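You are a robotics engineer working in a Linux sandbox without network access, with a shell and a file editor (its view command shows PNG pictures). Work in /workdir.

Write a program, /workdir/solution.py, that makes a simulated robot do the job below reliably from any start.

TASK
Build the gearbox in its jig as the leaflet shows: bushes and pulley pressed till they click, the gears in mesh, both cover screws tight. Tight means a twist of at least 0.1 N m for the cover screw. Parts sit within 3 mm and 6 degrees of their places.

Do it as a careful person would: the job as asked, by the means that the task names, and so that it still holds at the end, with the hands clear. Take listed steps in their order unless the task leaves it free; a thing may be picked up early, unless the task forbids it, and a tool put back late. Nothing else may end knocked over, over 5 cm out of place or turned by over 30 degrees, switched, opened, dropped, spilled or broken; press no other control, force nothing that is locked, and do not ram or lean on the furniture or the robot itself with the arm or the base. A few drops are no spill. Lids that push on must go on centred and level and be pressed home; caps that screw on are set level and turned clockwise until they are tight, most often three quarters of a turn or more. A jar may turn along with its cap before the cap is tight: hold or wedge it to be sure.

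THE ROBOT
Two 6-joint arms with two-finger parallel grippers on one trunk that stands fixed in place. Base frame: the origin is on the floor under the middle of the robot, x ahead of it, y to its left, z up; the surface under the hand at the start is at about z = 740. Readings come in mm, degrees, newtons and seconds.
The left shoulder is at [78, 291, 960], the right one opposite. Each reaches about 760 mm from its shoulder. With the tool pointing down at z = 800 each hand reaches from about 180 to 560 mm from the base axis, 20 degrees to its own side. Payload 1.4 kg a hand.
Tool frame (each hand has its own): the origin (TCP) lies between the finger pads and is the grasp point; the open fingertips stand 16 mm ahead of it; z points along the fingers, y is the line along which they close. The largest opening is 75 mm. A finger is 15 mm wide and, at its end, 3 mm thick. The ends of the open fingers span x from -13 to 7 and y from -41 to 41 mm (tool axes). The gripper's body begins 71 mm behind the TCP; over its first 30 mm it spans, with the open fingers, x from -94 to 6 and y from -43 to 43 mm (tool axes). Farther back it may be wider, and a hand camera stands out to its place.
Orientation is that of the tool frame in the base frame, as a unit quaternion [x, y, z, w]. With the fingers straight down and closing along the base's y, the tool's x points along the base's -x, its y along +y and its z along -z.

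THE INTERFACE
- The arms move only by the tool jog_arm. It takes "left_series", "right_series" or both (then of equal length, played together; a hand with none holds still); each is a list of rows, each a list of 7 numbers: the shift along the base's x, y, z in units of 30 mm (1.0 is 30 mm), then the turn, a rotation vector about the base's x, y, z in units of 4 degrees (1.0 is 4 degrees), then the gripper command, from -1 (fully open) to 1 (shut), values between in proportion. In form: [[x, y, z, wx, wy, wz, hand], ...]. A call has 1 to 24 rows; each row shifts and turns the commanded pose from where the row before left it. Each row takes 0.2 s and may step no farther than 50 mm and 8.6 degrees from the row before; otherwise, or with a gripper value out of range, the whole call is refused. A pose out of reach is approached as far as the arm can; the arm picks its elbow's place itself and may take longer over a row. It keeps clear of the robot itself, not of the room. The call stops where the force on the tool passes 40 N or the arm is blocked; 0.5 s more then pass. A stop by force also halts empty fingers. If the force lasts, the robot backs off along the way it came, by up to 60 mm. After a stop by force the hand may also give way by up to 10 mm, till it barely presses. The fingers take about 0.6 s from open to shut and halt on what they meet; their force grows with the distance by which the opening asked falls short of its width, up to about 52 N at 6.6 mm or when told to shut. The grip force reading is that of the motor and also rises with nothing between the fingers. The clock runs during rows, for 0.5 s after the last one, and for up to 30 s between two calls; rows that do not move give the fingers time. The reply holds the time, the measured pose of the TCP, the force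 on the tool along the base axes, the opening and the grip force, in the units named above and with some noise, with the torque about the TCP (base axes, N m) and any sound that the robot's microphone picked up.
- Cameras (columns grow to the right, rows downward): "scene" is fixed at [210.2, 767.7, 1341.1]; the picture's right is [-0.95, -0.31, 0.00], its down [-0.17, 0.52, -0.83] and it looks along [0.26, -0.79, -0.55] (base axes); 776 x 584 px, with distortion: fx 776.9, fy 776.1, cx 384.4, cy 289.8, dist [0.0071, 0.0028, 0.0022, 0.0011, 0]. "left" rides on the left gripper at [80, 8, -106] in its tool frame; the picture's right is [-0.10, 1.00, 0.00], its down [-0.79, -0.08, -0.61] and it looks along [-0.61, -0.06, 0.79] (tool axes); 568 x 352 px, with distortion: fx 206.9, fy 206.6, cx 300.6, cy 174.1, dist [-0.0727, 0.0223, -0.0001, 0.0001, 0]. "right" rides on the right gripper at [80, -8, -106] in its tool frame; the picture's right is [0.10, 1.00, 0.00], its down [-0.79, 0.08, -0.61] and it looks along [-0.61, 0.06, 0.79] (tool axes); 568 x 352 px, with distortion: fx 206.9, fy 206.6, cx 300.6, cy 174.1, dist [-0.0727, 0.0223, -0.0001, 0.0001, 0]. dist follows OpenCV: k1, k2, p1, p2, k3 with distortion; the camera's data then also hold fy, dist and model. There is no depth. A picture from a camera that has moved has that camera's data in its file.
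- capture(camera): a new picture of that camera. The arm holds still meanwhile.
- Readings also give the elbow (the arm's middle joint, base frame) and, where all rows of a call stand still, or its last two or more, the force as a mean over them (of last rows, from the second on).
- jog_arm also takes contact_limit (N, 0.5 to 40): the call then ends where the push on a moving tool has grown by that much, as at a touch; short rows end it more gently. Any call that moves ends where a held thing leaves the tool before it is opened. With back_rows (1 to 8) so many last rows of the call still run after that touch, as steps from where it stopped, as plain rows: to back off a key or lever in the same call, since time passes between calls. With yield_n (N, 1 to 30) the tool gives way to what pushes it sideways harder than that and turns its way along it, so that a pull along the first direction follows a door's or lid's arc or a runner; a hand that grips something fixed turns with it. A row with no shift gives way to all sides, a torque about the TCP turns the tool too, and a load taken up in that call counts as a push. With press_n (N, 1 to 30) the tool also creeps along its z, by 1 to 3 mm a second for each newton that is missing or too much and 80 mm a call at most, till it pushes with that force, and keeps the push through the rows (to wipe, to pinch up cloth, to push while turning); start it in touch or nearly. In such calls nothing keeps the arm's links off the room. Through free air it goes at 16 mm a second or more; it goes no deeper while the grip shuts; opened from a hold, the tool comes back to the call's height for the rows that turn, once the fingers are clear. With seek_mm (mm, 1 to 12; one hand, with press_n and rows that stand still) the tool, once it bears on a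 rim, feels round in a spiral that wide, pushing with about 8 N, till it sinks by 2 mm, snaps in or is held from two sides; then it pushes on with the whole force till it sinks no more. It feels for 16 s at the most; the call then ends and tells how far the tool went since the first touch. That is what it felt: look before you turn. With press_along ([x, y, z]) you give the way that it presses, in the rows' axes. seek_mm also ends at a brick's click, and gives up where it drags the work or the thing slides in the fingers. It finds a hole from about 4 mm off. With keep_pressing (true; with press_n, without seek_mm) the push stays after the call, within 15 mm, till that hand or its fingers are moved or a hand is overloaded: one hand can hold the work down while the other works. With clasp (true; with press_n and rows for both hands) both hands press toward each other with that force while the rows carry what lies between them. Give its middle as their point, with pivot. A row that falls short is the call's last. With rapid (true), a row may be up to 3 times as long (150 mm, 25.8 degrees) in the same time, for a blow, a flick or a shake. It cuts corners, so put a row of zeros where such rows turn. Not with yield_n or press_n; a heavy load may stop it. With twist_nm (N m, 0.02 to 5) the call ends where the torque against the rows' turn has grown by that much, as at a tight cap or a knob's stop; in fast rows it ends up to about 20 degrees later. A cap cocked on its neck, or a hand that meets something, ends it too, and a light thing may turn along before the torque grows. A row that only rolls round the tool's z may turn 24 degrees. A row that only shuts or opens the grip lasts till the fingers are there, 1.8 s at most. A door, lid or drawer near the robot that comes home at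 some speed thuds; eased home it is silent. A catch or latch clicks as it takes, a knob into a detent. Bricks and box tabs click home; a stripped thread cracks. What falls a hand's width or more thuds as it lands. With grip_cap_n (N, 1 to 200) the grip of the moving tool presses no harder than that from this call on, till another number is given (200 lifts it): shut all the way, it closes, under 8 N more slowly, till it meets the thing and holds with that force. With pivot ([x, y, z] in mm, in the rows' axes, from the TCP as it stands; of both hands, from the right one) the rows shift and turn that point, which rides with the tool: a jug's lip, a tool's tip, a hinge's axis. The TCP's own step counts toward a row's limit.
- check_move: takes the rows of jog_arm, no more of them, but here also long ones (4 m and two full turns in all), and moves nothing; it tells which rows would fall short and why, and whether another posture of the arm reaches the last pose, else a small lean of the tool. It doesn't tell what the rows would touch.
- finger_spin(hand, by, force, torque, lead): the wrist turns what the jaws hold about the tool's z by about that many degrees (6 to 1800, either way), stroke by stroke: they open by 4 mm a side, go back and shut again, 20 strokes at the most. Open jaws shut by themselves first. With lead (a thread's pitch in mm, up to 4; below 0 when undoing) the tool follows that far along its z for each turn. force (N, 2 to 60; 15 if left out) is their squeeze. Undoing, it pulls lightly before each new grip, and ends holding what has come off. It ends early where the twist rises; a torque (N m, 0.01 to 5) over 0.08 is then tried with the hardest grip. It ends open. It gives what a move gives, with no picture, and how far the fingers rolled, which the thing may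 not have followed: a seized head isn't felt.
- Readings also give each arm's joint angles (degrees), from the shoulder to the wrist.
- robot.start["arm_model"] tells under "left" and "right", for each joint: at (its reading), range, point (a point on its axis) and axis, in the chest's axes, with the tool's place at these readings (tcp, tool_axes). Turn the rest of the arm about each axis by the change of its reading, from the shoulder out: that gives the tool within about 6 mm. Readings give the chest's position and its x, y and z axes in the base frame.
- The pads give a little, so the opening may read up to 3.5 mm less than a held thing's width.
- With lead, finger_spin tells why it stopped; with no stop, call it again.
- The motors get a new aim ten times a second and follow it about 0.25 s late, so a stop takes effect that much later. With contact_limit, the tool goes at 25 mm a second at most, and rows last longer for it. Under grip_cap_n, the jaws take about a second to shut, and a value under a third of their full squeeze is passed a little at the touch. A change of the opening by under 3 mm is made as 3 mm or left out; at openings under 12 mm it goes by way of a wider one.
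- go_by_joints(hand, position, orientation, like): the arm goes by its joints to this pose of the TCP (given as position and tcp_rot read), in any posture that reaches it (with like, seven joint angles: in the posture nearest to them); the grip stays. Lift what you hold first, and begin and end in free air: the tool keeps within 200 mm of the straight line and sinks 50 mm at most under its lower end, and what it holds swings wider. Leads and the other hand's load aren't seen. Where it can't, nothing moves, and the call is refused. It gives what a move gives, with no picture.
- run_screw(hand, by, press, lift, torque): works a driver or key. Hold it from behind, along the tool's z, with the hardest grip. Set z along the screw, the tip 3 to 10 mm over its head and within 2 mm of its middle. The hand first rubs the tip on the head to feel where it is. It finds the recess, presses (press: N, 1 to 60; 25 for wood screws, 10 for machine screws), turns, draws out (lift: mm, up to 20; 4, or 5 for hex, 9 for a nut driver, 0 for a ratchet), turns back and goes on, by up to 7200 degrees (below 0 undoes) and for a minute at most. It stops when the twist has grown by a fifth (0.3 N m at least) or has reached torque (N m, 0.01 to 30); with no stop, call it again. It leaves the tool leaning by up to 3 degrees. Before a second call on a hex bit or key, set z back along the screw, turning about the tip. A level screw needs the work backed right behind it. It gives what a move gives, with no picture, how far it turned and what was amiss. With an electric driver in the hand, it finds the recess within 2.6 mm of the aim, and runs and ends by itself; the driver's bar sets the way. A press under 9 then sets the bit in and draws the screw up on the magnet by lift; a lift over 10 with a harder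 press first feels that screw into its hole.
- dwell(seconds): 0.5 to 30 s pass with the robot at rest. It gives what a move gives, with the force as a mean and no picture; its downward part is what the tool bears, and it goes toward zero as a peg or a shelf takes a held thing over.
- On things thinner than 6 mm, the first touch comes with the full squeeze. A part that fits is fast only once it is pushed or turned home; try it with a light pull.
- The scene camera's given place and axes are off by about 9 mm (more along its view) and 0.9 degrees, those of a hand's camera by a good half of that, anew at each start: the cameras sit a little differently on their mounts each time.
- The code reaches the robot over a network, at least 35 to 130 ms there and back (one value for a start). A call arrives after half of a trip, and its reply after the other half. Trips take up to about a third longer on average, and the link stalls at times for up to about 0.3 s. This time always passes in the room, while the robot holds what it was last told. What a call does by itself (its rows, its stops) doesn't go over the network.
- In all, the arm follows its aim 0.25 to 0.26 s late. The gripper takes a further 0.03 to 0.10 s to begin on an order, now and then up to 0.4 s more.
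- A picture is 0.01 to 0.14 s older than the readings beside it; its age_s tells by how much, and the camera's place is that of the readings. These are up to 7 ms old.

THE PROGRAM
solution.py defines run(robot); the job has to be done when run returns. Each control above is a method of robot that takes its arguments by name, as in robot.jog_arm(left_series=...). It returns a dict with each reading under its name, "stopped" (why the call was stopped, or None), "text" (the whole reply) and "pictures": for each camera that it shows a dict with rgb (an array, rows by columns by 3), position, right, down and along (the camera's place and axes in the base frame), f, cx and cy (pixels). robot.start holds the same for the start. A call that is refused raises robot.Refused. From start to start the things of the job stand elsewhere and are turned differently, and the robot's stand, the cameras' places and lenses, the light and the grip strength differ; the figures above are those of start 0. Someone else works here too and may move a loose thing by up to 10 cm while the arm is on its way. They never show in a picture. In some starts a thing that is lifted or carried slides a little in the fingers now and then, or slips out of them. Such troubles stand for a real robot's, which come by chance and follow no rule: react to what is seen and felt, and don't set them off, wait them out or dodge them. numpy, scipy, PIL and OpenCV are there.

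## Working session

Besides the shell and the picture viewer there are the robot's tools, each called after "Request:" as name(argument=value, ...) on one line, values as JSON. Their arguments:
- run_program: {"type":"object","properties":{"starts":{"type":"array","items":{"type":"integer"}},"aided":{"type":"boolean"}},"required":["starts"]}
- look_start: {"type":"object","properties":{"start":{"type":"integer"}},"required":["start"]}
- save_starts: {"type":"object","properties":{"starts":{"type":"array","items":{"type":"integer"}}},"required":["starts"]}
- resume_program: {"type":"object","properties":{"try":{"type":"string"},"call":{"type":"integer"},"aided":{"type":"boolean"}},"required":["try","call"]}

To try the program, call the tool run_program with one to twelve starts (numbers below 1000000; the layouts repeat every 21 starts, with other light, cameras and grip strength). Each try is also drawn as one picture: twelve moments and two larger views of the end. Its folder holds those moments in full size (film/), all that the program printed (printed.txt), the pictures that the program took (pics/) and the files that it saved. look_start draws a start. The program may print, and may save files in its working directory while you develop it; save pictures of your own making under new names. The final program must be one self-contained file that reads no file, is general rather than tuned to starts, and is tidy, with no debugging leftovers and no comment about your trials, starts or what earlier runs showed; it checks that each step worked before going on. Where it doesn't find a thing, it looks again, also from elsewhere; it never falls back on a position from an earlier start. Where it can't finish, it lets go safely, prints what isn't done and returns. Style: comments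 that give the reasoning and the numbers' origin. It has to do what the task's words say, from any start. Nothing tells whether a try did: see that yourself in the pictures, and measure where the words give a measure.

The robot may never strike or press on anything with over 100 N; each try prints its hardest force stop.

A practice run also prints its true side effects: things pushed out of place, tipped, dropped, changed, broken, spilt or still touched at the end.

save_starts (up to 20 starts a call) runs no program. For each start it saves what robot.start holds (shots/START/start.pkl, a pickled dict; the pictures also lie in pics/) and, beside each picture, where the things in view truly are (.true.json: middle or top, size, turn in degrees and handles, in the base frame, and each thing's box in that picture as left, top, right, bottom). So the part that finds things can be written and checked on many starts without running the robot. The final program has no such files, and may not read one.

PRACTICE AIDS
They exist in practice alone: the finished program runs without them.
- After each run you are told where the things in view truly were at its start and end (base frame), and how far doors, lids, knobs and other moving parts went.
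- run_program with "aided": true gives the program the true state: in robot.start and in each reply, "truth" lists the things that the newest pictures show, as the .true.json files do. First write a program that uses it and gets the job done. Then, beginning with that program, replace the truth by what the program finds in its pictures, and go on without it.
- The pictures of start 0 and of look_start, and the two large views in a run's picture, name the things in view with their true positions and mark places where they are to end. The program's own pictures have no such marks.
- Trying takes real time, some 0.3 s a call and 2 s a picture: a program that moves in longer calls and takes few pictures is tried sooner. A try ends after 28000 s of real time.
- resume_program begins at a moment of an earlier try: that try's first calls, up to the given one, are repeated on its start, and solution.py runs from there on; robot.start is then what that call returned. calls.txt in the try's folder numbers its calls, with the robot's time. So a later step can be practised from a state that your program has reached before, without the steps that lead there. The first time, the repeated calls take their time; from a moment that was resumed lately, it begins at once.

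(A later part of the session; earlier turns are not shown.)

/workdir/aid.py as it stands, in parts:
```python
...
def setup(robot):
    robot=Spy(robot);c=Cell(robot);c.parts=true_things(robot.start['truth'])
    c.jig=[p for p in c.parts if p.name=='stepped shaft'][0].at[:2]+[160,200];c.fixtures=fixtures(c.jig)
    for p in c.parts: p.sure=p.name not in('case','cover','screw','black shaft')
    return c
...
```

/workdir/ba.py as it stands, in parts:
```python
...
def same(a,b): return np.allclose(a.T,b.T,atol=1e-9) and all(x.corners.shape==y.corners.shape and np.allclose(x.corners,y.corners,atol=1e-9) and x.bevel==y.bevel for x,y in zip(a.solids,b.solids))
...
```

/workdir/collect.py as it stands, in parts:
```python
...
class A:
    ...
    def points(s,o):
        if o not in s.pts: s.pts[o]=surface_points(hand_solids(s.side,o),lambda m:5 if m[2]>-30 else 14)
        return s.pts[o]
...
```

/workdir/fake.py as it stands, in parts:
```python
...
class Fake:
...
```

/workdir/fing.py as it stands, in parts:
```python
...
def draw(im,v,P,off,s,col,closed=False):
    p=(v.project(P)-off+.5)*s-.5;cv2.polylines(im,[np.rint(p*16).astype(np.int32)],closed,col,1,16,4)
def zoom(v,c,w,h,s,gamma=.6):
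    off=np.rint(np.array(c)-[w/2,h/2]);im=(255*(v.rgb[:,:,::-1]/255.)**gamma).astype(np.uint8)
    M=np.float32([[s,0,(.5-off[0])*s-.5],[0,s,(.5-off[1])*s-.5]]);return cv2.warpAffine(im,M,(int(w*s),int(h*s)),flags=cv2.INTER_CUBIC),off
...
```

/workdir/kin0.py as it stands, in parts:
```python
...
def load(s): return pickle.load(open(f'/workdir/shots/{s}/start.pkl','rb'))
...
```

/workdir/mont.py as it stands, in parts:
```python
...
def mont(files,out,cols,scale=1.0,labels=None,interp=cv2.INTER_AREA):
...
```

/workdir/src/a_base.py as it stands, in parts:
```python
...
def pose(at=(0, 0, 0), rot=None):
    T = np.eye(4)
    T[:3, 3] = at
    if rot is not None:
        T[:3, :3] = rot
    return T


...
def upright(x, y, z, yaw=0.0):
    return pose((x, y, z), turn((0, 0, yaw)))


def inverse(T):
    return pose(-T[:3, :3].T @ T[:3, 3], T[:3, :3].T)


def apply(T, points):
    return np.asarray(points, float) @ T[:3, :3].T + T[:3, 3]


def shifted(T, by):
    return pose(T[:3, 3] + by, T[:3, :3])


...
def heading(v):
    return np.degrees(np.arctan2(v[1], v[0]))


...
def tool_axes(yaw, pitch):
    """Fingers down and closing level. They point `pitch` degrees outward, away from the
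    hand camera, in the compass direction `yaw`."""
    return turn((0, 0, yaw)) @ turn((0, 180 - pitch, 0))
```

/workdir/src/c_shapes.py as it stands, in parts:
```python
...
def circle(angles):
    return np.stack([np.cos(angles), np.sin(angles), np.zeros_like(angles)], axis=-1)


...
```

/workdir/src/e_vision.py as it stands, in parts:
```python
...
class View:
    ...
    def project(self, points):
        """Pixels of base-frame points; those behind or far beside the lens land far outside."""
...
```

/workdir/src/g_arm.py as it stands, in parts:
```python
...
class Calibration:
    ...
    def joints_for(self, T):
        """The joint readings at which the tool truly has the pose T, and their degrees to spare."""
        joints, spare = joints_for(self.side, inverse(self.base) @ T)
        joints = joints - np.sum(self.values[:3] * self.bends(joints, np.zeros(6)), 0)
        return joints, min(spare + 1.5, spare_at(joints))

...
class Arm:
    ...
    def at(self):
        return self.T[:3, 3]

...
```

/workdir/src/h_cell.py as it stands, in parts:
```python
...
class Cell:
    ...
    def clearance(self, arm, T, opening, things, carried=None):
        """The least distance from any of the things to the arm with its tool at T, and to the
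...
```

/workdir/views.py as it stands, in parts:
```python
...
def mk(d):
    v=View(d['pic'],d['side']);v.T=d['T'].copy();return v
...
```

```bash
cd /workdir && cat aid.py fake.py devlib.py views.py fing.py ex6.py; cat m1.py | head -40; cat solution.py
```

```text
from devlib import *
from h_cell import *
np.set_printoptions(linewidth=200,suppress=True,precision=2)
def log(*a):
    with open('log.txt','a') as f: print(*a,file=f)
class Spy:
    """keeps the latest truth, and every picture with readings"""
    def __init__(s,robot): s.r=robot;s.start=robot.start;s.Refused=robot.Refused;s.truth=robot.start.get('truth');s.n=0
    def __getattr__(s,name):
        def f(**k):
            r=getattr(s.r,name)(**k);s.n+=1
            if r.get('truth'): s.truth=r['truth']
            s.last=r
            return r
        return f
def setup(robot):
    robot=Spy(robot);c=Cell(robot);c.parts=true_things(robot.start['truth'])
    c.jig=[p for p in c.parts if p.name=='stepped shaft'][0].at[:2]+[160,200];c.fixtures=fixtures(c.jig)
    for p in c.parts: p.sure=p.name not in('case','cover','screw','black shaft')
    return c
def cam_pose(side,eye,yaw,pitch):
    R=tool_axes(yaw,pitch);return pose(np.array(eye)-R@camera_mount(side)[:3,3],R)
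def calibrate(c,a,keep=None):
    sg=1 if a.side=='left' else -1;rng=np.random.default_rng(2);n=0
    for dy,pitch,d,rel in[(40,-10,230,0),(60,25,220,-50),(0,25,200,50),(20,0,170,-100),(0,40,180,0),(-40,-20,170,40),(0,10,150,0)]:
        tgt=np.array([c.jig[0]-20,c.jig[1]+dy*sg,750]);yaw=heading(tgt-BASES[a.side])+rel*sg
        for dp in(0,8,16,24,32):
            R=tool_axes(yaw,pitch+dp);T=pose(tgt-R@(camera_mount(a.side)[:3,3]+d*unit(np.array([-.25,0,1]))),R)
            if a.calibration.joints_for(T)[1]>3 and c.clearance(a,T,75,c.things)>22 and c.route(a,T,75) is not None: break
        else: log('skip',rel);continue
        c.travel(a,T,(75,0)[n%2]);n+=1;t=time.process_time();v=c.look(a);log(a.side,'cal',pitch+dp,v.matched,v.surprise,c.sight_fingers(a,v),'%.2f'%(time.process_time()-t))
        if keep is not None: keep.append(dict(side=a.side,pic=c.robot.last['pictures'][a.side],T=v.T,opening=a.opening,mount=a.calibration.mount))
    log(a.calibration.values)

def save(c,name):
    r=c.robot;c.robot=None
    for a in c.arms.values(): a.robot=None
    pickle.dump((c,r.truth),open(f'state_{name}.pkl','wb'));c.robot=r
    for a in c.arms.values(): a.robot=r
    log('STATE',name,'call',r.n+getattr(c,'n0',0));c.calls=r.n+getattr(c,'n0',0)
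    open(f'state_{name}.n','w').write(str(c.calls))
def restore(robot,path):
    c,truth=pickle.load(open(path,'rb'));c.robot=Spy(robot);c.robot.truth=truth;c.n0=int(open(path.replace('.pkl','.n')).read())
    for a in c.arms.values(): a.robot=c.robot
    return c
NAME={v:k for k,v in KIND.items()}
def truth_of(c,p):
    ts=[t for t in c.robot.truth if t['name']==NAME.get(p.name,p.name)]
    if not ts: return None
    m=apply(p.T,p.middle);t=min(ts,key=lambda t:norm(np.array(t['centre'])-m))
    return 'true %s tilt %s yaw %s | est %s lean %.1f'%(t['centre'],t.get('tilt'),t.get('yaw'),m.round(1),lean(p.T))
"""kinematics-only stand-in for the robot, to catch bugs before a run"""
from aid import *
from kin0 import load
class Fake:
    class Refused(Exception): pass
    def __init__(s,n):
        import json
        s.start=load(n);T=[]
        for c in('scene','left','right'): T+=json.load(open(f'/workdir/shots/{n}/pics/000_{c}.true.json'))['things']
        s.start['truth']=T;s.r=dict(s.start);s.r['stopped']=None;s.r['text']=''
    def jog_arm(s,**k):
        for side in SIDES:
            for row in k.get(side+'_series',[]):
                T=nudged(pose(s.r[side+'_position'],Rotation.from_quat(s.r[side+'_tcp_rot']).as_matrix()),np.array(row[:6])*[30,30,30,4,4,4])
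                s.r[side+'_position']=T[:3,3];s.r[side+'_tcp_rot']=Rotation.from_matrix(T[:3,:3]).as_quat();s.r[side+'_opening']=37.5*(1-row[6])
        return dict(s.r)
    def capture(s,camera):
        p=dict(s.start['pictures'][camera]);p['rgb']=p['rgb']*0+80;return dict(pictures={camera:p})
if __name__=='__main__':
    import importlib,os;m=importlib.import_module(sys.argv[1]);os.makedirs('/tmp/f',exist_ok=True);f=Fake(int(sys.argv[2]));os.chdir('/tmp/f');open('log.txt','w');m.run(f)
import sys,pickle,time; sys.path.insert(0,'/workdir/src')
from b_kin import *
from f_world import *
KIND={'gearbox case':'case','gearbox cover':'cover','flanged bush':'bush','cream double gear':'cream gear','brass pinion':'pinion','gear spacer':'spacer','cover screw':'screw','red pulley':'pulley'}
def true_things(truth):
    out=[]
    for t in truth:
        k=KIND.get(t['name'],t['name'])
        if k not in SHAPES: continue
        th=Part(k,None); c=np.array(t['centre'],float)
        if k=='screw':
            R=turn((0,0,t['yaw']))@turn((0,t['tilt'],0)); th.T=pose(c-R@[0,0,16.7],R)
        else: th.T=upright(c[0],c[1],t['foot_top_z'][0],t['yaw'])
        if not any(o.name==k and norm(o.at-th.at)<3 for o in out): out.append(th)
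    return out
def layout(s):
    import json
    T=[]
    for c in('scene','left','right'): T+=json.load(open(f'/workdir/shots/{s%21}/pics/000_{c}.true.json'))['things']
    parts=true_things(T); st=[p for p in parts if p.name=='stepped shaft'][0]
    return st.at[:2]+[160,200],parts
from fing import *
def all_views(starts=(0,1,19,5)):
    out=[]
    for s in starts:
        logg=pickle.load(open(f'/workdir/runs/007_start{s}/log.pkl','rb'));cal=pickle.load(open(f'/workdir/cal_{s}.pkl','rb'))
        parts=true_things(logg[0]['truth'])
        for i,T,C,n in cal:
            if n>200: out.append(dict(s=s,i=i,pic=logg[i]['pic'],side=logg[i]['side'],T=T,C=C,parts=parts,jig=logg[0]['jig'],opening=logg[i]['opening']))
    return out
def mk(d):
    v=View(d['pic'],d['side']);v.T=d['T'].copy();return v
def closest(name,n,minel=15):
    R=[]
    for d in all_views():
        for p in d['parts']:
            if p.name!=name: continue
            l=apply(inverse(d['T']),apply(p.T,np.array([p.low,p.high,p.middle])))
            if (l[:,2]>0).all() and (np.abs(l[:,0]/l[:,2])<1.35).all() and (l[:,1]/l[:,2]>-.85).all() and l[2,1]/l[2,2]<(-.1 if abs(l[2,0]/l[2,2])<.8 else .3): R.append((norm(l[2]),d,p))
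    return [(d,p) for r,d,p in sorted(R,key=lambda r:r[0])[:n]]
if __name__=='__main__':
    ims=[]
    for name,w in(('case',220),('cover',220),('screw',75)):
        for d,p in closest(name,4):
            v=mk(d);s=480/w;im,off=zoom(v,v.project(apply(p.T,p.middle))[0],w,w*.72,s);ims.append(im);print(name,d['s'],d['i'],norm(v.eye-p.at).round())
    mont(ims,'v/a.png',4)
from aid import *
from crop import *
def draw(im,v,P,off,s,col,closed=False):
    p=(v.project(P)-off+.5)*s-.5;cv2.polylines(im,[np.rint(p*16).astype(np.int32)],closed,col,1,16,4)
def zoom(v,c,w,h,s,gamma=.6):
    off=np.rint(np.array(c)-[w/2,h/2]);im=(255*(v.rgb[:,:,::-1]/255.)**gamma).astype(np.uint8)
    M=np.float32([[s,0,(.5-off[0])*s-.5],[0,s,(.5-off[1])*s-.5]]);return cv2.warpAffine(im,M,(int(w*s),int(h*s)),flags=cv2.INTER_CUBIC),off
if __name__=='__main__':
  K=pickle.load(open('runs/010_start0/log.pkl','rb'));ims=[]
  for k in [k for k in K if 'other' in k][:8]:
    v=View(k['pic'],'right');v.T=k['T'];T,o=k['other']
    near=np.sign(apply(inverse(T),v.eye)[1]);y=near*o/2
    s=3;im,off=zoom(v,v.project(apply(T,[-10,y,-15]))[0],160,160,s)
    for g in range(-30,11,10): draw(im,v,apply(T,[[g,y,z] for z in range(-50,21,10)]),off,s,(0,255,255) if g==0 else (255,200,0))
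    for g in range(-50,21,10): draw(im,v,apply(T,[[x,y,g] for x in range(-30,11,10)]),off,s,(0,255,255) if g==0 else (255,200,0))
    ims.append(im)
  mont(ims,'v/a.png',4)
from aid import *
from i_plan import *
def run(robot):
    c=restore(robot,'/workdir/runs/011_start0/state_cal.pkl');L=c.arms['left'];out=[]
    P={p.name:p for p in c.parts[::-1]}
    for name,local,views in(('cover',(-62,0,23),[(70,60,None),(70,40,40),(80,25,-30),(70,75,None)]),('cover',(0,0,23),[(110,65,None),(110,45,-50),(110,25,-50)]),
        ('case',(0,0,8),[(110,80,None),(100,55,None),(110,55,-90),(110,30,0)]),('case',(62,0,26),[(70,70,None)]),('screw',(0,0,16),[(70,70,60),(70,55,-30),(70,40,-100)])):
        p=P[name] if name!='screw' else [q for q in c.parts if q.name=='screw' and q.at[0]<500][0]
        for d,el,b in views:
            t=time.process_time();v=c.peer(L,apply(p.T,local),d,el,b)
            if v is None: log('none',name);continue
            e=v.eye-apply(p.T,local);log(name,norm(e).round(),np.degrees(np.arcsin(e[2]/norm(e))).round(),v.matched,v.surprise,'%.1f'%(time.process_time()-t))
            out.append(dict(name=name,local=local,pic=c.robot.last['pictures']['left'],side='left',T=v.T,part=p.T.copy(),opening=L.opening))
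    pickle.dump(out,open('log.pkl','wb'))
import sys; sys.path.insert(0,'/workdir/src')
from e_vision import *
from m0 import loadpic
from mont import mont
import glob,pickle
D0=dict(jx=540,jy=40,pw=48,pl=96,ph=8,pb=1,bx=40.5,by=88,br=3.6,bh=2,si=30,so=42,s0=44,s1=66,sh=8,ei=72.5,eo=84.5,ew=18,ch=2.5,
 cw=29.5,cl=72,cb=1,
 rx0=-20,rx1=160,rw=15,rh=16,
 hw=15,hh=32,
 bf=7.4,bs=6,bz=6,sp=7,g0=8,gr=23.2,gs=9.8,pr=16,pz=8,phb=7,bhub=8,bg=8,ste=8)
def stop(xi,xo,y0,y1,D,swap):
    s=np.sign(xi);z0=D['ph'];z1=z0+D['sh'];c=D['ch']
    pts=[(x,y,z) for y in(y0,y1) for x,z in[(xi,z0),(xo,z0),(xo,z1),(xi+s*c,z1),(xi,z1-c)]]
    return Block([(y,x,z) if swap else (x,y,z) for x,y,z in pts],BROWN)
def world(D):
    W={}
    rx,ry=380,-160
    W['bench']=Thing('bench',[box((rx-72,rx+700),(ry-640,ry+510),(700,740),GREEN)],pose())
    S=[box((-D['pw'],D['pw']),(-D['pl'],D['pl']),(-3,D['ph']),WHITE,D['pb'])]
    S=[box((-D['pw'],D['pw']),(-D['pl'],D['pl']),(0,D['ph']),WHITE,D['pb'])]
    for a in(-1,1):
        S.append(stop(a*D['ei'],a*D['eo'],-D['ew'],D['ew'],D,True))
        for b in(-1,1):
            S.append(Round(D['ph'],D['ph']+D['bh'],D['br'],BLACK,at=(a*D['bx'],b*D['by'])))
            S.append(stop(a*D['si'],a*D['so'],b*D['s0'],b*D['s1'],D,False))
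    W['jig']=Thing('jig',S,upright(D['jx'],D['jy'],740))
    W['rack']=Thing('rack',[box((D['rx0'],D['rx1']),(-D['rw'],D['rw']),(0,D['rh']),BROWN)],upright(rx,ry,740))
    W['holder']=Thing('holder',[box((-D['hw'],D['hw']),(-D['hw'],D['hw']),(0,D['hh']),BROWN)],upright(600,-110,740))
    def add(n,S,x,y,z=740,yaw=0): W[n]=Thing(n,S,upright(x+D.get(n+'x',0),y+D.get(n+'y',0),z,yaw+D.get(n+'a',0)))
    add('case',[box((-D['cl'],D['cl']),(-D['cw'],D['cw']),(0,26),BLACK,D['cb'])],391,157,yaw=-94)
    add('cover',[box((-D['cl'],D['cl']),(-D['cw'],D['cw']),(0,23),GLASS,D['cb'])],556,287,yaw=40)
    for i,(x,y) in enumerate([(338,-68),(347,279),(534,-105)]): add(f'bush{i}',[Round(0,D['bz'],D['bs'],BRASS),Round(D['bz'],14,D['bf'],BRASS,bevel=0.3)],x,y)
    add('spacer',[Round(0,9,D['sp'],RED,bevel=0.3)],403,-34)
    add('cream',[Round(0,D['g0'],D['gr'],CREAM),Round(D['g0'],26,D['gs'],CREAM)],415,25)
    add('blue',[Round(0,D['bg'],D['gr'],BLUE),Round(D['bg'],17,D['bhub'],BLUE)],612,-216)
    add('pinion',[Round(0,D['pz'],D['gs'],BRASS),Round(D['pz'],26,D['phb'],BRASS)],394,-211)
    add('pulley',[Round(0,2.5,D['pr'],RED),Round(2.5,11.5,12,RED),Round(11.5,14,D['pr'],RED)],584,177)
    W['stepped']=Thing('stepped',[Round(0,60-D['ste'],4,STEEL),Round(60-D['ste'],60,3,STEEL)],upright(380,-160,744))
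    W['short']=Thing('short',[Round(0,46,4,STEEL)],upright(415,-160,744))
    W['black']=Thing('black',[Round(0,66,4,BLACK)],upright(450,-160,744))
import sys; sys.path.insert(0,'/workdir')
from ex6 import run
```

```bash
cd /workdir && ls start0 start0/pics shots/0 shots/0/pics; cat shots/0/pics/*scene.true.json | python3 -c "
import json,sys
d=json.load(sys.stdin)
for t in (d if isinstance(d,list) else d.get('things',d)): print(t)
" | cut -c1-260 | head -70
```

```text
shots/0:
pics
start.pkl

shots/0/pics:
000_left.json
000_left.png
000_left.true.json
000_right.json
000_right.png
000_right.true.json
000_scene.json
000_scene.png
000_scene.true.json

start0:
pics

start0/pics:
000_left.json
000_left.png
000_right.json
000_right.png
000_scene.json
000_scene.png
{'name': 'gearbox case', 'centre': [391.0, 157.0, 753.0], 'size': [144.0, 59.0, 26.0], 'yaw': -94.0, 'tilt': 0, 'foot_top_z': [740.0, 766.0], 'box': [373, 356, 469, 469]}
{'name': 'stepped shaft', 'centre': [380.0, -160.0, 774.0], 'size': [8.0, 8.0, 60.0], 'yaw': -90.0, 'tilt': 0, 'foot_top_z': [744.0, 804.0], 'box': [491, 236, 499, 262]}
{'name': 'short shaft', 'centre': [415.0, -160.0, 767.0], 'size': [8.0, 8.0, 46.0], 'yaw': -90.0, 'tilt': 0, 'foot_top_z': [744.0, 790.0], 'box': [467, 236, 474, 258]}
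{'name': 'black shaft', 'centre': [450.0, -160.0, 777.0], 'size': [8.0, 8.0, 66.0], 'yaw': -90.0, 'tilt': 0, 'foot_top_z': [744.0, 810.0], 'box': [443, 220, 449, 255]}
{'name': 'brass pinion', 'centre': [394.0, -211.0, 753.0], 'size': [21.0, 21.0, 26.0], 'yaw': 7.0, 'tilt': 0, 'foot_top_z': [740.0, 766.0], 'box': [484, 234, 499, 253]}
{'name': 'cream double gear', 'centre': [415.0, 25.0, 753.0], 'size': [48.0, 48.0, 26.0], 'yaw': 174.0, 'tilt': 0, 'foot_top_z': [740.0, 766.0], 'box': [414, 321, 453, 355]}
{'name': 'gear spacer', 'centre': [403.0, -34.0, 744.0], 'size': [14.0, 13.0, 9.0], 'yaw': 98.0, 'tilt': 0, 'foot_top_z': [740.0, 749.0], 'box': [450, 309, 461, 321]}
{'name': 'blue gear', 'centre': [612.0, -216.0, 748.0], 'size': [48.0, 48.0, 17.0], 'yaw': -130.0, 'tilt': 0, 'foot_top_z': [740.0, 757.0], 'box': [341, 218, 370, 237]}
{'name': 'gearbox cover', 'centre': [556.0, 287.0, 751.0], 'size': [144.0, 59.0, 23.0], 'yaw': 40.0, 'tilt': 0, 'foot_top_z': [740.0, 763.0], 'box': [155, 417, 308, 509]}
{'name': 'flanged bush', 'centre': [338.0, -68.0, 747.0], 'size': [15.0, 14.0, 14.0], 'yaw': -143.0, 'tilt': 0, 'foot_top_z': [740.0, 754.0], 'box': [505, 300, 517, 314]}
{'name': 'flanged bush', 'centre': [347.0, 279.0, 747.0], 'size': [15.0, 14.0, 14.0], 'yaw': 52.0, 'tilt': 0, 'foot_top_z': [740.0, 754.0], 'box': [423, 496, 438, 516]}
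{'name': 'flanged bush', 'centre': [534.0, -105.0, 747.0], 'size': [15.0, 14.0, 14.0], 'yaw': -109.0, 'tilt': 0, 'foot_top_z': [740.0, 754.0], 'box': [372, 264, 384, 276]}
{'name': 'cover screw', 'centre': [457.0, 132.0, 744.0], 'size': [11.0, 11.0, 33.0], 'yaw': 156.0, 'tilt': 84, 'foot_top_z': [737.0, 751.0], 'box': [361, 378, 385, 398]}
{'name': 'cover screw', 'centre': [626.0, 36.0, 744.0], 'size': [11.0, 11.0, 33.0], 'yaw': -154.0, 'tilt': 84, 'foot_top_z': [736.0, 752.0], 'box': [268, 309, 282, 326]}
{'name': 'red pulley', 'centre': [584.0, 177.0, 747.0], 'size': [32.0, 32.0, 14.0], 'yaw': 82.0, 'tilt': 0, 'foot_top_z': [740.0, 754.0], 'box': [242, 377, 272, 404]}
{'name': 'long socket screw', 'centre': [384.0, -272.0, 806.0], 'size': [10.0, 10.0, 124.0], 'yaw': -90.0, 'tilt': 2, 'foot_top_z': [744.0, 868.0]}
```

View /workdir/start0/pics/000_scene.png

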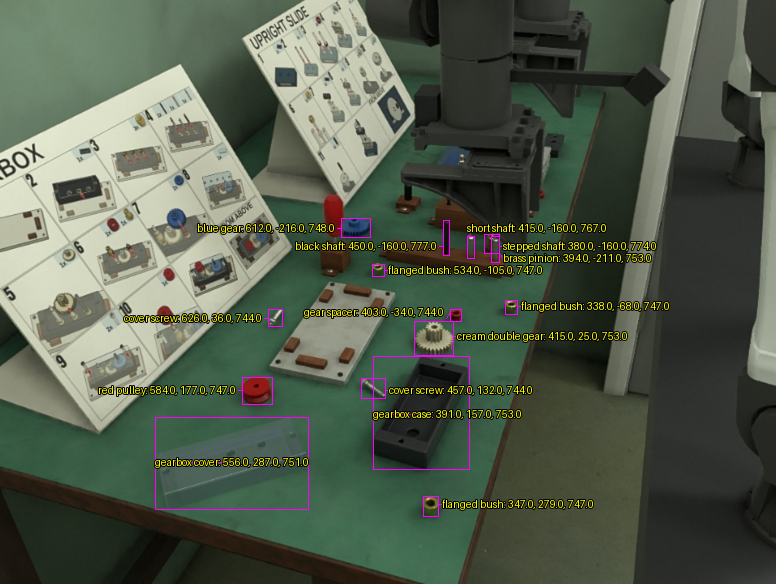

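```bash
cd /workdir && cat mont.py crop.py && cat > t.py <<'E'
from views import *
K=pickle.load(open('runs/013_start0/log.pkl','rb'))
ims=[]
for i,d in enumerate(K):
    v=mk(d);print(i,d['name'],d['local'],v.eye.round(),d['part'][:3,3].round())
for i in (7,8,9,10):
    d=K[i];v=mk(d);T=d['part'];s=3
    im,off=zoom(v,v.project(apply(T,d['local']))[0],300,190,s,.45)
    for z in (26,):
        draw(im,v,apply(T,[[-72,-29.5,z],[72,-29.5,z],[72,29.5,z],[-72,29.5,z]]),off,s,(0,255,255),True)
        draw(im,v,apply(T,[[-58,-25.5,z],[58,-25.5,z],[58,25.5,z],[-58,25.5,z]]),off,s,(0,255,255),True)
    for x in(-31.5,0,31.5): draw(im,v,apply(T,circle(np.linspace(0,6.3,30))*6+[x,0,8]),off,s,(0,0,255))
    ims.append(im)
mont(ims,'v/a.png',2)
E
python3 t.py
```

```text
import cv2,sys,numpy as np
def mont(files,out,cols,scale=1.0,labels=None,interp=cv2.INTER_AREA):
    ims=[cv2.imread(f) if isinstance(f,str) else f for f in files]
    ims=[cv2.resize(i,None,fx=scale,fy=scale,interpolation=interp) for i in ims]
    h=max(i.shape[0] for i in ims);w=max(i.shape[1] for i in ims)
    rows=(len(ims)+cols-1)//cols
    M=np.zeros((rows*h,cols*w,3),np.uint8)
    for k,i in enumerate(ims):
        r,c=divmod(k,cols);M[r*h:r*h+i.shape[0],c*w:c*w+i.shape[1]]=i
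        if labels: cv2.putText(M,str(labels[k]),(c*w+5,r*h+18),cv2.FONT_HERSHEY_SIMPLEX,0.55,(0,255,255),2)
    cv2.imwrite(out,M)
import cv2,sys,numpy as np
from mont import mont
def crop(f,cx,cy,w,h,s):
    im=cv2.imread(f) if isinstance(f,str) else f
    M=np.float32([[s,0,-(cx-w/2)*s],[0,s,-(cy-h/2)*s]])
    return cv2.warpAffine(im,M,(int(w*s),int(h*s)),flags=cv2.INTER_CUBIC)
0 cover (-62, 0, 23) [473. 288. 833.] [556. 287. 740.]
1 cover (-62, 0, 23) [445. 208. 806.] [556. 287. 740.]
2 cover (-62, 0, 23) [446. 279. 803.] [556. 287. 740.]
3 cover (-62, 0, 23) [472. 289. 806.] [556. 287. 740.]
4 cover (0, 0, 23) [493. 314. 851.] [556. 287. 740.]
5 cover (0, 0, 23) [497. 340. 838.] [556. 287. 740.]
6 cover (0, 0, 23) [489. 363. 804.] [556. 287. 740.]
7 case (0, 0, 8) [409. 173. 922.] [391. 157. 740.]
8 case (0, 0, 8) [385. 249. 877.] [391. 157. 740.]
9 case (0, 0, 8) [384. 242. 855.] [391. 157. 740.]
10 case (0, 0, 8) [282. 167. 830.] [391. 157. 740.]
11 case (62, 0, 26) [334. 111. 809.] [391. 157. 740.]
12 screw (0, 0, 16) [412.  65. 822.] [472. 125. 742.]
13 screw (0, 0, 16) [375. 169. 810.] [472. 125. 742.]
14 screw (0, 0, 16) [420. 213. 811.] [472. 125. 742.]
```

View /workdir/v/a.png

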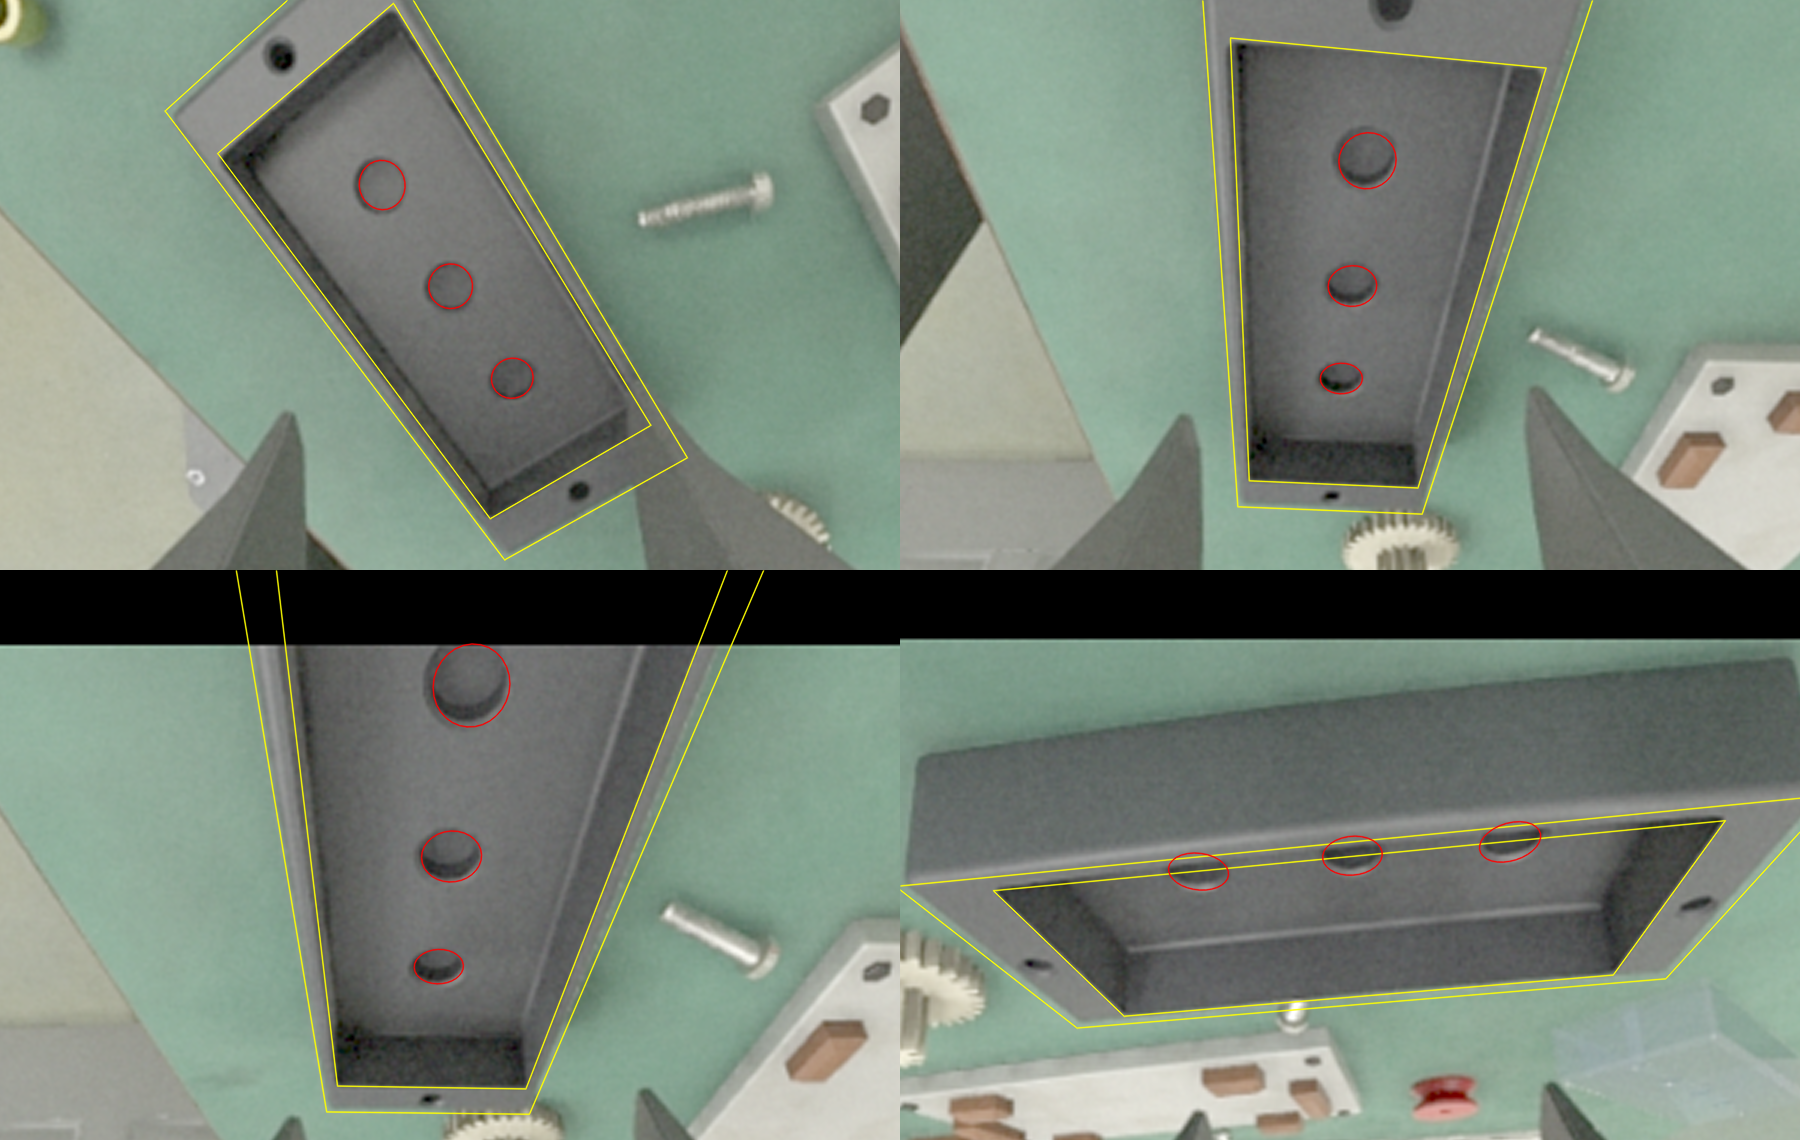

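```bash
cd /workdir && cat > t.py <<'E'
from views import *
K=pickle.load(open('runs/013_start0/log.pkl','rb'))
ims=[]
C=circle(np.linspace(0,6.3,30))
for i in (1,3,4,6):
    d=K[i];v=mk(d);T=d['part'];s=2.4
    im,off=zoom(v,v.project(apply(T,d['local']))[0]+[0,20],300,190,s,.8)
    for z in (23,0):
        draw(im,v,apply(T,[[-72,-29.5,z],[72,-29.5,z],[72,29.5,z],[-72,29.5,z]]),off,s,(0,255,255),True)
    for x in(-31.5,0,31.5): draw(im,v,apply(T,C*4.5+[x,0,23]),off,s,(0,0,255))
    for x in(-65,65): draw(im,v,apply(T,C*3+[x,0,23]),off,s,(0,0,255))
    ims.append(im)
for i in (12,14):
    d=K[i];v=mk(d);T=d['part'];s=6
    im,off=zoom(v,v.project(apply(T,d['local']))[0],120,76,s,.8)
    for z,r in((0,2.5),(30,2.5),(30,5),(33.5,5)): draw(im,v,apply(T,C*r+[0,0,z]),off,s,(0,0,255))
    ims.append(im)
mont(ims,'v/a.png',2)
E
python3 t.py
```

```text
(no output)
```

View /workdir/v/a.png

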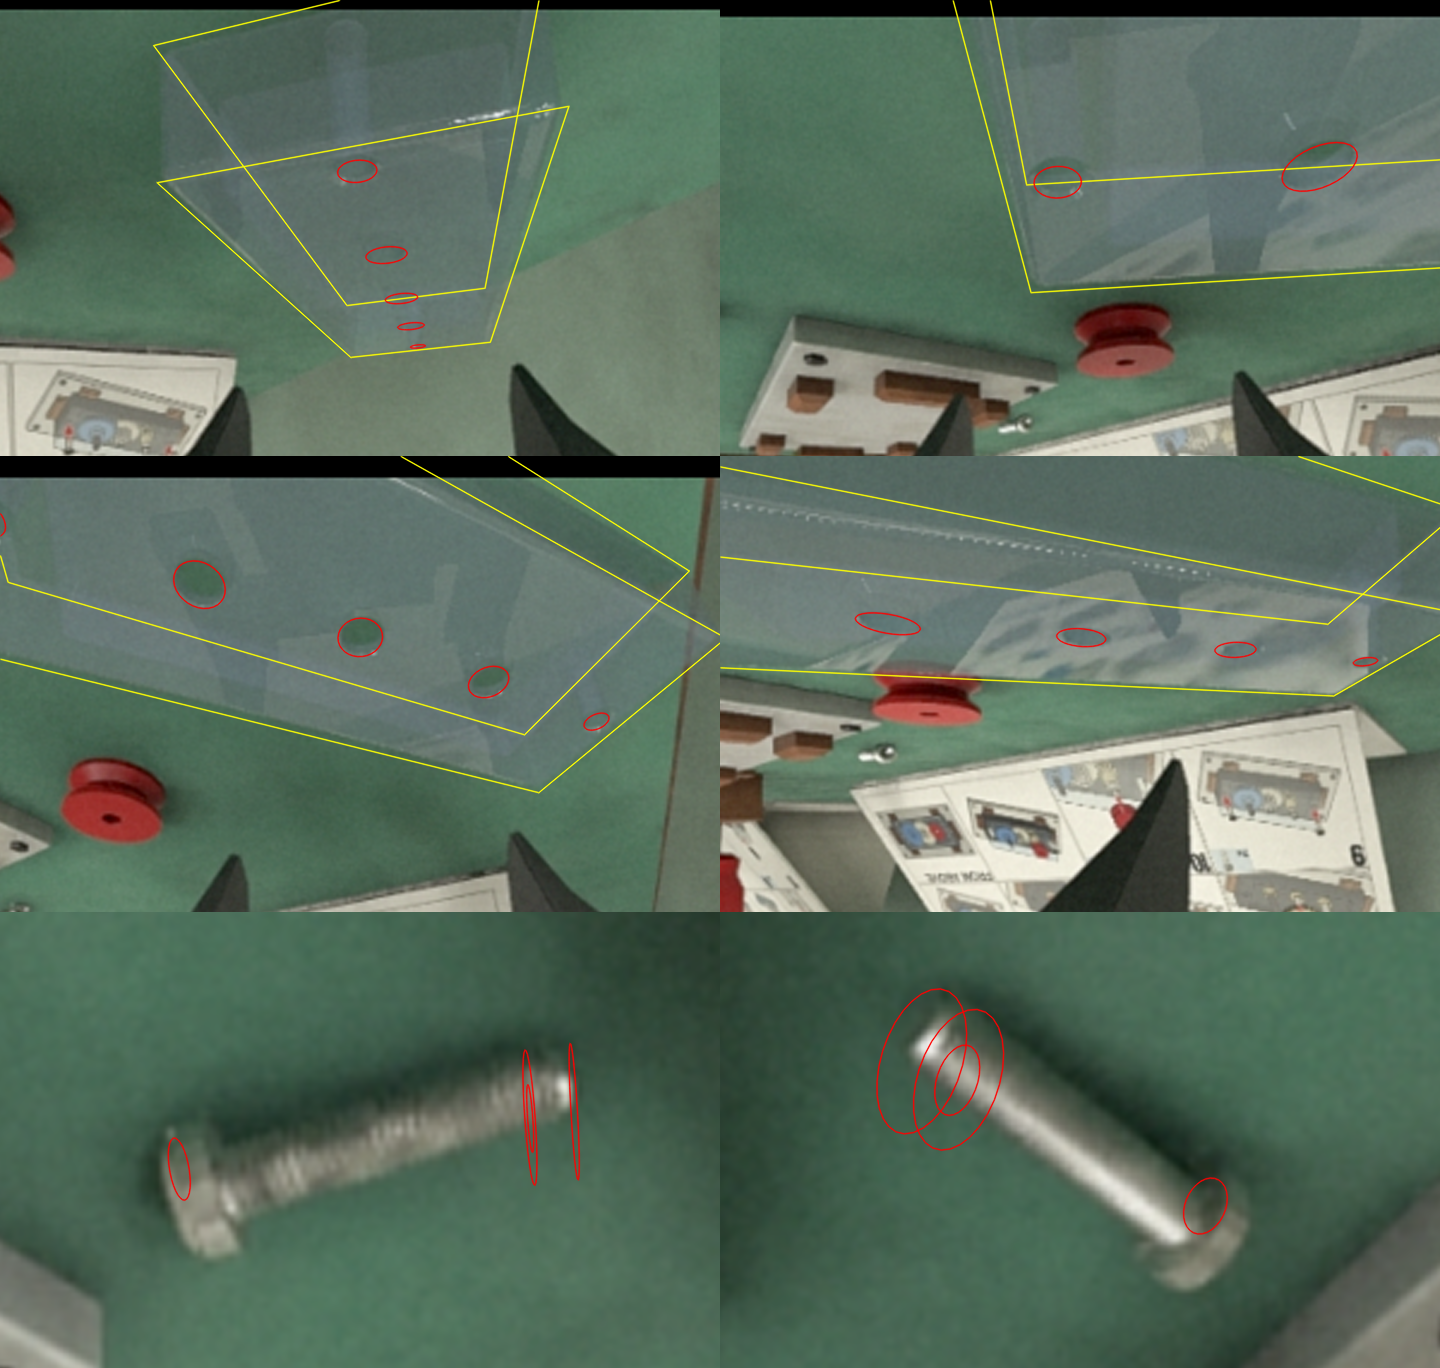

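```bash
cd /workdir
cat > src/i_plan.py <<'E'
from h_cell import *
# ---------------------------------------------------------------- choosing grasps

# For each upright part: the width where it is held, and how far above its foot the fingers end.
HOLDS = {"case": (59.0, 11.0), "cover": (59.0, 6.0), "bush": (14.4, 7.3), "stepped shaft": (8.0, 32.0),
         "short shaft": (8.0, 30.0), "black shaft": (8.0, 34.0), "cream gear": (20.5, 12.0), "pinion": (13.5, 12.0),
         "spacer": (13.4, 2.0), "blue gear": (16.5, 9.5), "pulley": (31.8, 2.0)}
SLACK = 5.0             # gap between each pad and the part while the hand comes down
PITCHES = range(-50, 61, 5)


def tool_over(point, yaw, pitch):
    """The tool's pose at which the fingers reach down to `point`, the pads' ends right above it."""
    R = tool_axes(yaw, pitch)
    # A fingertip's two corners are rounded by 3 mm about these points.
    lowest = min(R[2] @ corner for corner in ((4, 0, 13), (-3.8, 0, 13))) - 3
    middle = R @ (np.interp(pitch, (-45, -15, 0, 15, 45), (-8, -2.5, 0, 1.5, 2.5)), 0, 12)
    return pose(np.asarray(point) - [middle[0], middle[1], lowest], R)


class Grip:
    """A way to hold a part: the tool's pose in the part's frame, the width between the pads, and a
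    cost for what makes it less sure than the best."""

    def __init__(self, T, width, cost):
        self.T, self.width, self.cost = T, width, cost


def grips(name):
    # The finger's edges slope evenly, and the camera sees best, at a pitch of about 15 degrees.
    slant = lambda pitch: ((pitch - 15) / 35) ** 2
    width, height = HOLDS[name]
    if name not in ("case", "cover"):
        return [Grip(tool_over((0, 0, height), 0, pitch), width, slant(pitch)) for pitch in PITCHES if pitch >= -10]
    across = [Grip(tool_over((x, 0, height), 0, pitch), width, slant(pitch) / 2 + (x / 30) ** 2)
              for pitch in PITCHES for x in range(-60, 61, 15)]
    by_end_wall = [Grip(tool_over((65 * end, 0, 11), 90, pitch), 14.0, 2 + slant(pitch)) for pitch in PITCHES for end in (-1, 1)]
    return across + by_end_wall if name == "case" else across


def likenesses(name, T):
    """The poses in which a part at T looks the same."""
    return np.array([T @ upright(0, 0, 0, yaw) for yaw in range(0, 360, 180 if name in ("case", "cover") else 10)])


class Stop:
    """A pose at which a hand takes or leaves a part, coming straight down by `rise` mm."""

    def __init__(self, cell, arm, part_T, grip, opening, rise, things, least):
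        self.cell, self.arm, self.part_T, self.grip, self.T = cell, arm, part_T, grip, part_T @ grip.T
        self.opening, self.rise, self.things, self.least = opening, rise, things, least

    @functools.cached_property
    def room(self):
        room = self.cell.clearance(self.arm, self.T, self.opening, self.things)
        for height in np.arange(12, self.rise + 6, 12) if room > 0 else ():
            room = min(room, self.cell.clearance(self.arm, shifted(self.T, height * UP), self.opening, self.things))
        return room

    @property
    def cost(self):
        return np.inf if self.room < 1.0 else self.least + 6 / self.room


def strain(arm, T, rise):
    """How awkward tool poses are for the arm: a nearly stretched arm is unsteady, and a wrist far
    round leaves no room to correct."""
    both = np.array([T, T])
    both[1, :, 2, 3] += rise
    joints, spare = joints_for(arm.side, inverse(arm.calibration.base) @ both)
    joints = joints - arm.calibration.values[0]
    spare = np.minimum(spare + 1.5, np.minimum(joints - LOWEST, HIGHEST - joints).min(-1)).min(0)
    return np.where(spare < 2, np.inf, 12 / np.maximum(spare, 2) + (joints[0, :, 4] / 70) ** 2 + (joints[0, :, 5] / 130) ** 2)


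def stops(cell, arm, part_poses, grip, slack, rise, things):
    """The reachable stops for one grip, the least awkward first."""
    least = strain(arm, part_poses @ grip.T, rise)
    return [Stop(cell, arm, part_poses[n], grip, min(75, grip.width + 2 * slack), rise, things, least[n])
            for n in np.argsort(least) if least[n] < np.inf]


def cheapest(candidates):
    """The best of some stops, without working out the room of those that can't win."""
    best, lowest = None, np.inf
    for stop in candidates:
        if stop.least + 1.0 >= lowest:
            break
        if stop.cost < lowest:
            best, lowest = stop, stop.cost
    return best


def carry_plan(cell, part, starts, goals, rises, options=None):
    """The best way to take a part at one of the poses `starts` and leave it at one of `goals`:
    the cost and the two stops."""
    things = [thing for thing in cell.things if thing is not part]
    pairs = []
    for arm, grip in itertools.product(cell.arms.values(), options or grips(part.name)):
        picks = stops(cell, arm, starts, grip, SLACK, rises[0], things)
        places = picks and stops(cell, arm, goals, grip, 3.0, rises[1], things)
        if places:
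            pairs.append((grip.cost + picks[0].least + places[0].least, grip, picks, places))
    best = np.inf, None, None
    for least, grip, picks, places in sorted(pairs, key=lambda pair: pair[0]):
        if least + 2.0 >= best[0]:
            break
        pick = cheapest(picks)
        place = pick and cheapest(places)
        if place and grip.cost + pick.cost + place.cost < best[0]:
            best = grip.cost + pick.cost + place.cost, pick, place
    return best
E
cat > pl1.py <<'E'
from fake import *
from i_plan import *
SEQ=[('case',0,10,20,20),('bush',31.5,12,20,25),('bush',0,12,20,25),('bush',-31.5,12,20,25),('stepped shaft',31.5,12,25,30),('short shaft',0,12,25,30),('black shaft',-31.5,12,25,30),
('cream gear',0,26,20,40),('pinion',31.5,26,20,52),('spacer',-31.5,34,20,50),('blue gear',-31.5,35,20,50),('cover',0,36,20,30),('pulley',31.5,60,20,20)]
for s in map(int,sys.argv[1:]):
    c=setup(Fake(s));done=[];out=[];t=time.process_time()
    for name,y,z,r0,r1 in SEQ:
        ps=[p for p in c.parts if p.name==name and p not in done]
        if not ps: out.append(name+' MISSING');continue
        p=ps[0];G=upright(c.jig[0],c.jig[1]+y,740+z,90)
        cost,a,b=carry_plan(c,p,likenesses(name,p.T),likenesses(name,G),(r0,r1))
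        pit=lambda T:round(heading((-T[2,2],np.sign(-T[2,0])*np.hypot(*T[:2,2]))))
        out.append('%s%s'%(name[:5],' NONE@%d,%d'%tuple(p.at[:2]) if a is None else ' %s%d:%.0f'%(a.arm.side[0].upper(),pit(a.T),cost)))
        p.T=G;done.append(p)
    print(s,c.jig,' | '.join(out),'%.0fs'%(time.process_time()-t),flush=True)
E
export OMP_NUM_THREADS=1 OPENBLAS_NUM_THREADS=1; (python3 pl1.py 0 1 2 3 4 5 6 7 8 9 10 > /tmp/a.txt 2>&1 & python3 pl1.py 11 12 13 14 15 16 17 18 19 20 > /tmp/b.txt 2>&1; wait); cat /tmp/a.txt /tmp/b.txt
```

```text
0 [540.  40.] case L30:3 | bush L40:5 | bush L35:5 | bush R40:5 | stepp L30:2 | short L35:2 | black R30:2 | cream L30:2 | pinio L45:3 | space R35:5 | blue  R30:3 | cover L35:4 | pulle L40:5 12s
1 [590. -10.] case L35:5 | bush R40:5 | bush R40:5 | bush R40:5 | stepp R40:2 | short R40:2 | black R35:2 | cream R40:3 | pinio R45:4 | space R40:5 | blue  R40:3 | cover NONE@567,183 | pulle L40:5 7s
2 [590. -10.] case L35:5 | bush L40:5 | bush NONE@709,-114 | bush R40:5 | stepp R40:2 | short R40:2 | black R35:2 | cream R40:3 | pinio L35:3 | space R40:5 | blue  R35:3 | cover L60:8 | pulle L45:5 5s
3 [540.  90.] case L20:3 | bush L40:5 | bush L40:5 | bush L40:5 | stepp L25:1 | short L30:2 | black L35:2 | cream L25:2 | pinio L25:2 | space L40:5 | blue  L25:3 | cover L30:3 | pulle L40:5 8s
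4 [490.  90.] case L10:2 | bush R40:5 | bush L40:5 | bush L40:5 | stepp L25:1 | short L25:2 | black L30:1 | cream L20:2 | pinio L25:2 | space R35:5 | blue  L20:3 | cover L25:3 | pulle R40:5 20s
5 [490. -10.] case R30:2 | bush L40:5 | bush R40:5 | bush R30:5 | stepp L35:2 | short R25:2 | black R20:1 | cream R25:2 | pinio R25:3 | space R25:5 | blue  L35:3 | cover L30:3 | pulle R25:6 17s
6 [490.  40.] case L15:2 | bush R45:6 | bush R40:5 | bush L35:5 | stepp L30:1 | short L30:2 | black R25:1 | cream L20:2 | pinio L25:2 | space R40:5 | blue  L35:3 | cover L15:4 | pulle L35:5 14s
7 [590. -60.] case R30:5 | bush R40:5 | bush L40:6 | bush R40:5 | stepp R35:2 | short R35:2 | black R30:1 | cream R35:3 | pinio NONE@711,-53 | space R40:5 | blue  R35:3 | cover L60:8 | pulle L45:6 6s
8 [490. -60.] case R20:2 | bush R40:5 | bush L40:5 | bush L40:5 | stepp R20:2 | short R20:2 | black R20:1 | cream R20:2 | pinio R30:2 | space R25:5 | blue  R30:3 | cover R35:3 | pulle L40:5 17s
9 [540. -10.] case R45:3 | bush L40:5 | bush R40:5 | bush R35:11 | stepp L40:2 | short R30:2 | black R30:1 | cream R30:3 | pinio L35:3 | space L40:6 | blue  R30:3 | cover L45:3 | pulle R40:5 7s
10 [ 590. -110.] case R30:5 | bush R40:5 | bush R40:5 | bush NONE@675,39 | stepp R30:2 | short R30:2 | black R30:1 | cream R30:3 | pinio R45:4 | space R40:5 | blue  R40:3 | cover NONE@685,129 | pulle R40:5 6s
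11 [540. -10.] case R40:3 | bush L40:5 | bush L45:6 | bush R40:5 | stepp L40:2 | short R30:2 | black R30:1 | cream R30:3 | pinio L35:3 | space NONE@583,92 | blue  L50:4 | cover L45:3 | pulle L40:5 6s
12 [540.  40.] case L30:4 | bush L40:5 | bush L40:5 | bush L40:5 | stepp L30:2 | short L35:2 | black R30:2 | cream R45:3 | pinio L30:3 | space R40:5 | blue  L30:3 | cover L35:4 | pulle R40:5 12s
13 [540. -60.] case R35:3 | bush R40:5 | bush R40:5 | bush R40:5 | stepp R30:2 | short R25:2 | black R25:1 | cream R25:3 | pinio R35:3 | space R30:5 | blue  R25:3 | cover L50:4 | pulle L40:5 10s
14 [ 540. -110.] case R25:2 | bush R40:5 | bush R5:13 | bush R30:5 | stepp R25:1 | short R25:2 | black R20:1 | cream R25:2 | pinio R25:3 | space R25:5 | blue  R35:3 | cover L60:5 | pulle L40:5 12s
15 [540.  40.] case L30:3 | bush L40:5 | bush L40:5 | bush L40:5 | stepp L30:2 | short L35:2 | black R30:2 | cream L30:2 | pinio L35:3 | space R35:5 | blue  NONE@532,-236 | cover L35:3 | pulle L35:5 11s
16 [590. -60.] case R30:5 | bush NONE@703,-64 | bush NONE@544,-310 | bush R40:5 | stepp R35:2 | short R35:2 | black R30:1 | cream R35:3 | pinio R35:3 | space R45:6 | blue  R35:3 | cover L60:8 | pulle L45:6 4s
17 [490. -60.] case R25:2 | bush L40:5 | bush R0:8 | bush R-5:10 | stepp R20:2 | short R20:2 | black R20:1 | cream R20:2 | pinio R25:3 | space R25:5 | blue  R30:3 | cover R35:3 | pulle L40:5 13s
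18 [590. -60.] case R30:5 | bush R40:5 | bush R40:5 | bush R40:5 | stepp R35:2 | short R35:2 | black R30:1 | cream R35:3 | pinio R35:3 | space R40:5 | blue  R40:3 | cover L60:10 | pulle R40:5 9s
19 [490.  40.] case L15:2 | bush L40:5 | bush L40:5 | bush L40:5 | stepp L30:1 | short L30:2 | black R25:1 | cream L20:2 | pinio R40:3 | space R40:6 | blue  L25:3 | cover L25:3 | pulle R40:5 11s
20 [590. -10.] case R35:5 | bush L40:5 | bush R35:7 | bush NONE@704,-142 | stepp R40:2 | short R40:2 | black R35:2 | cream R40:3 | pinio L35:3 | space R40:6 | blue  R45:4 | cover L60:6 | pulle R40:5 6s
```

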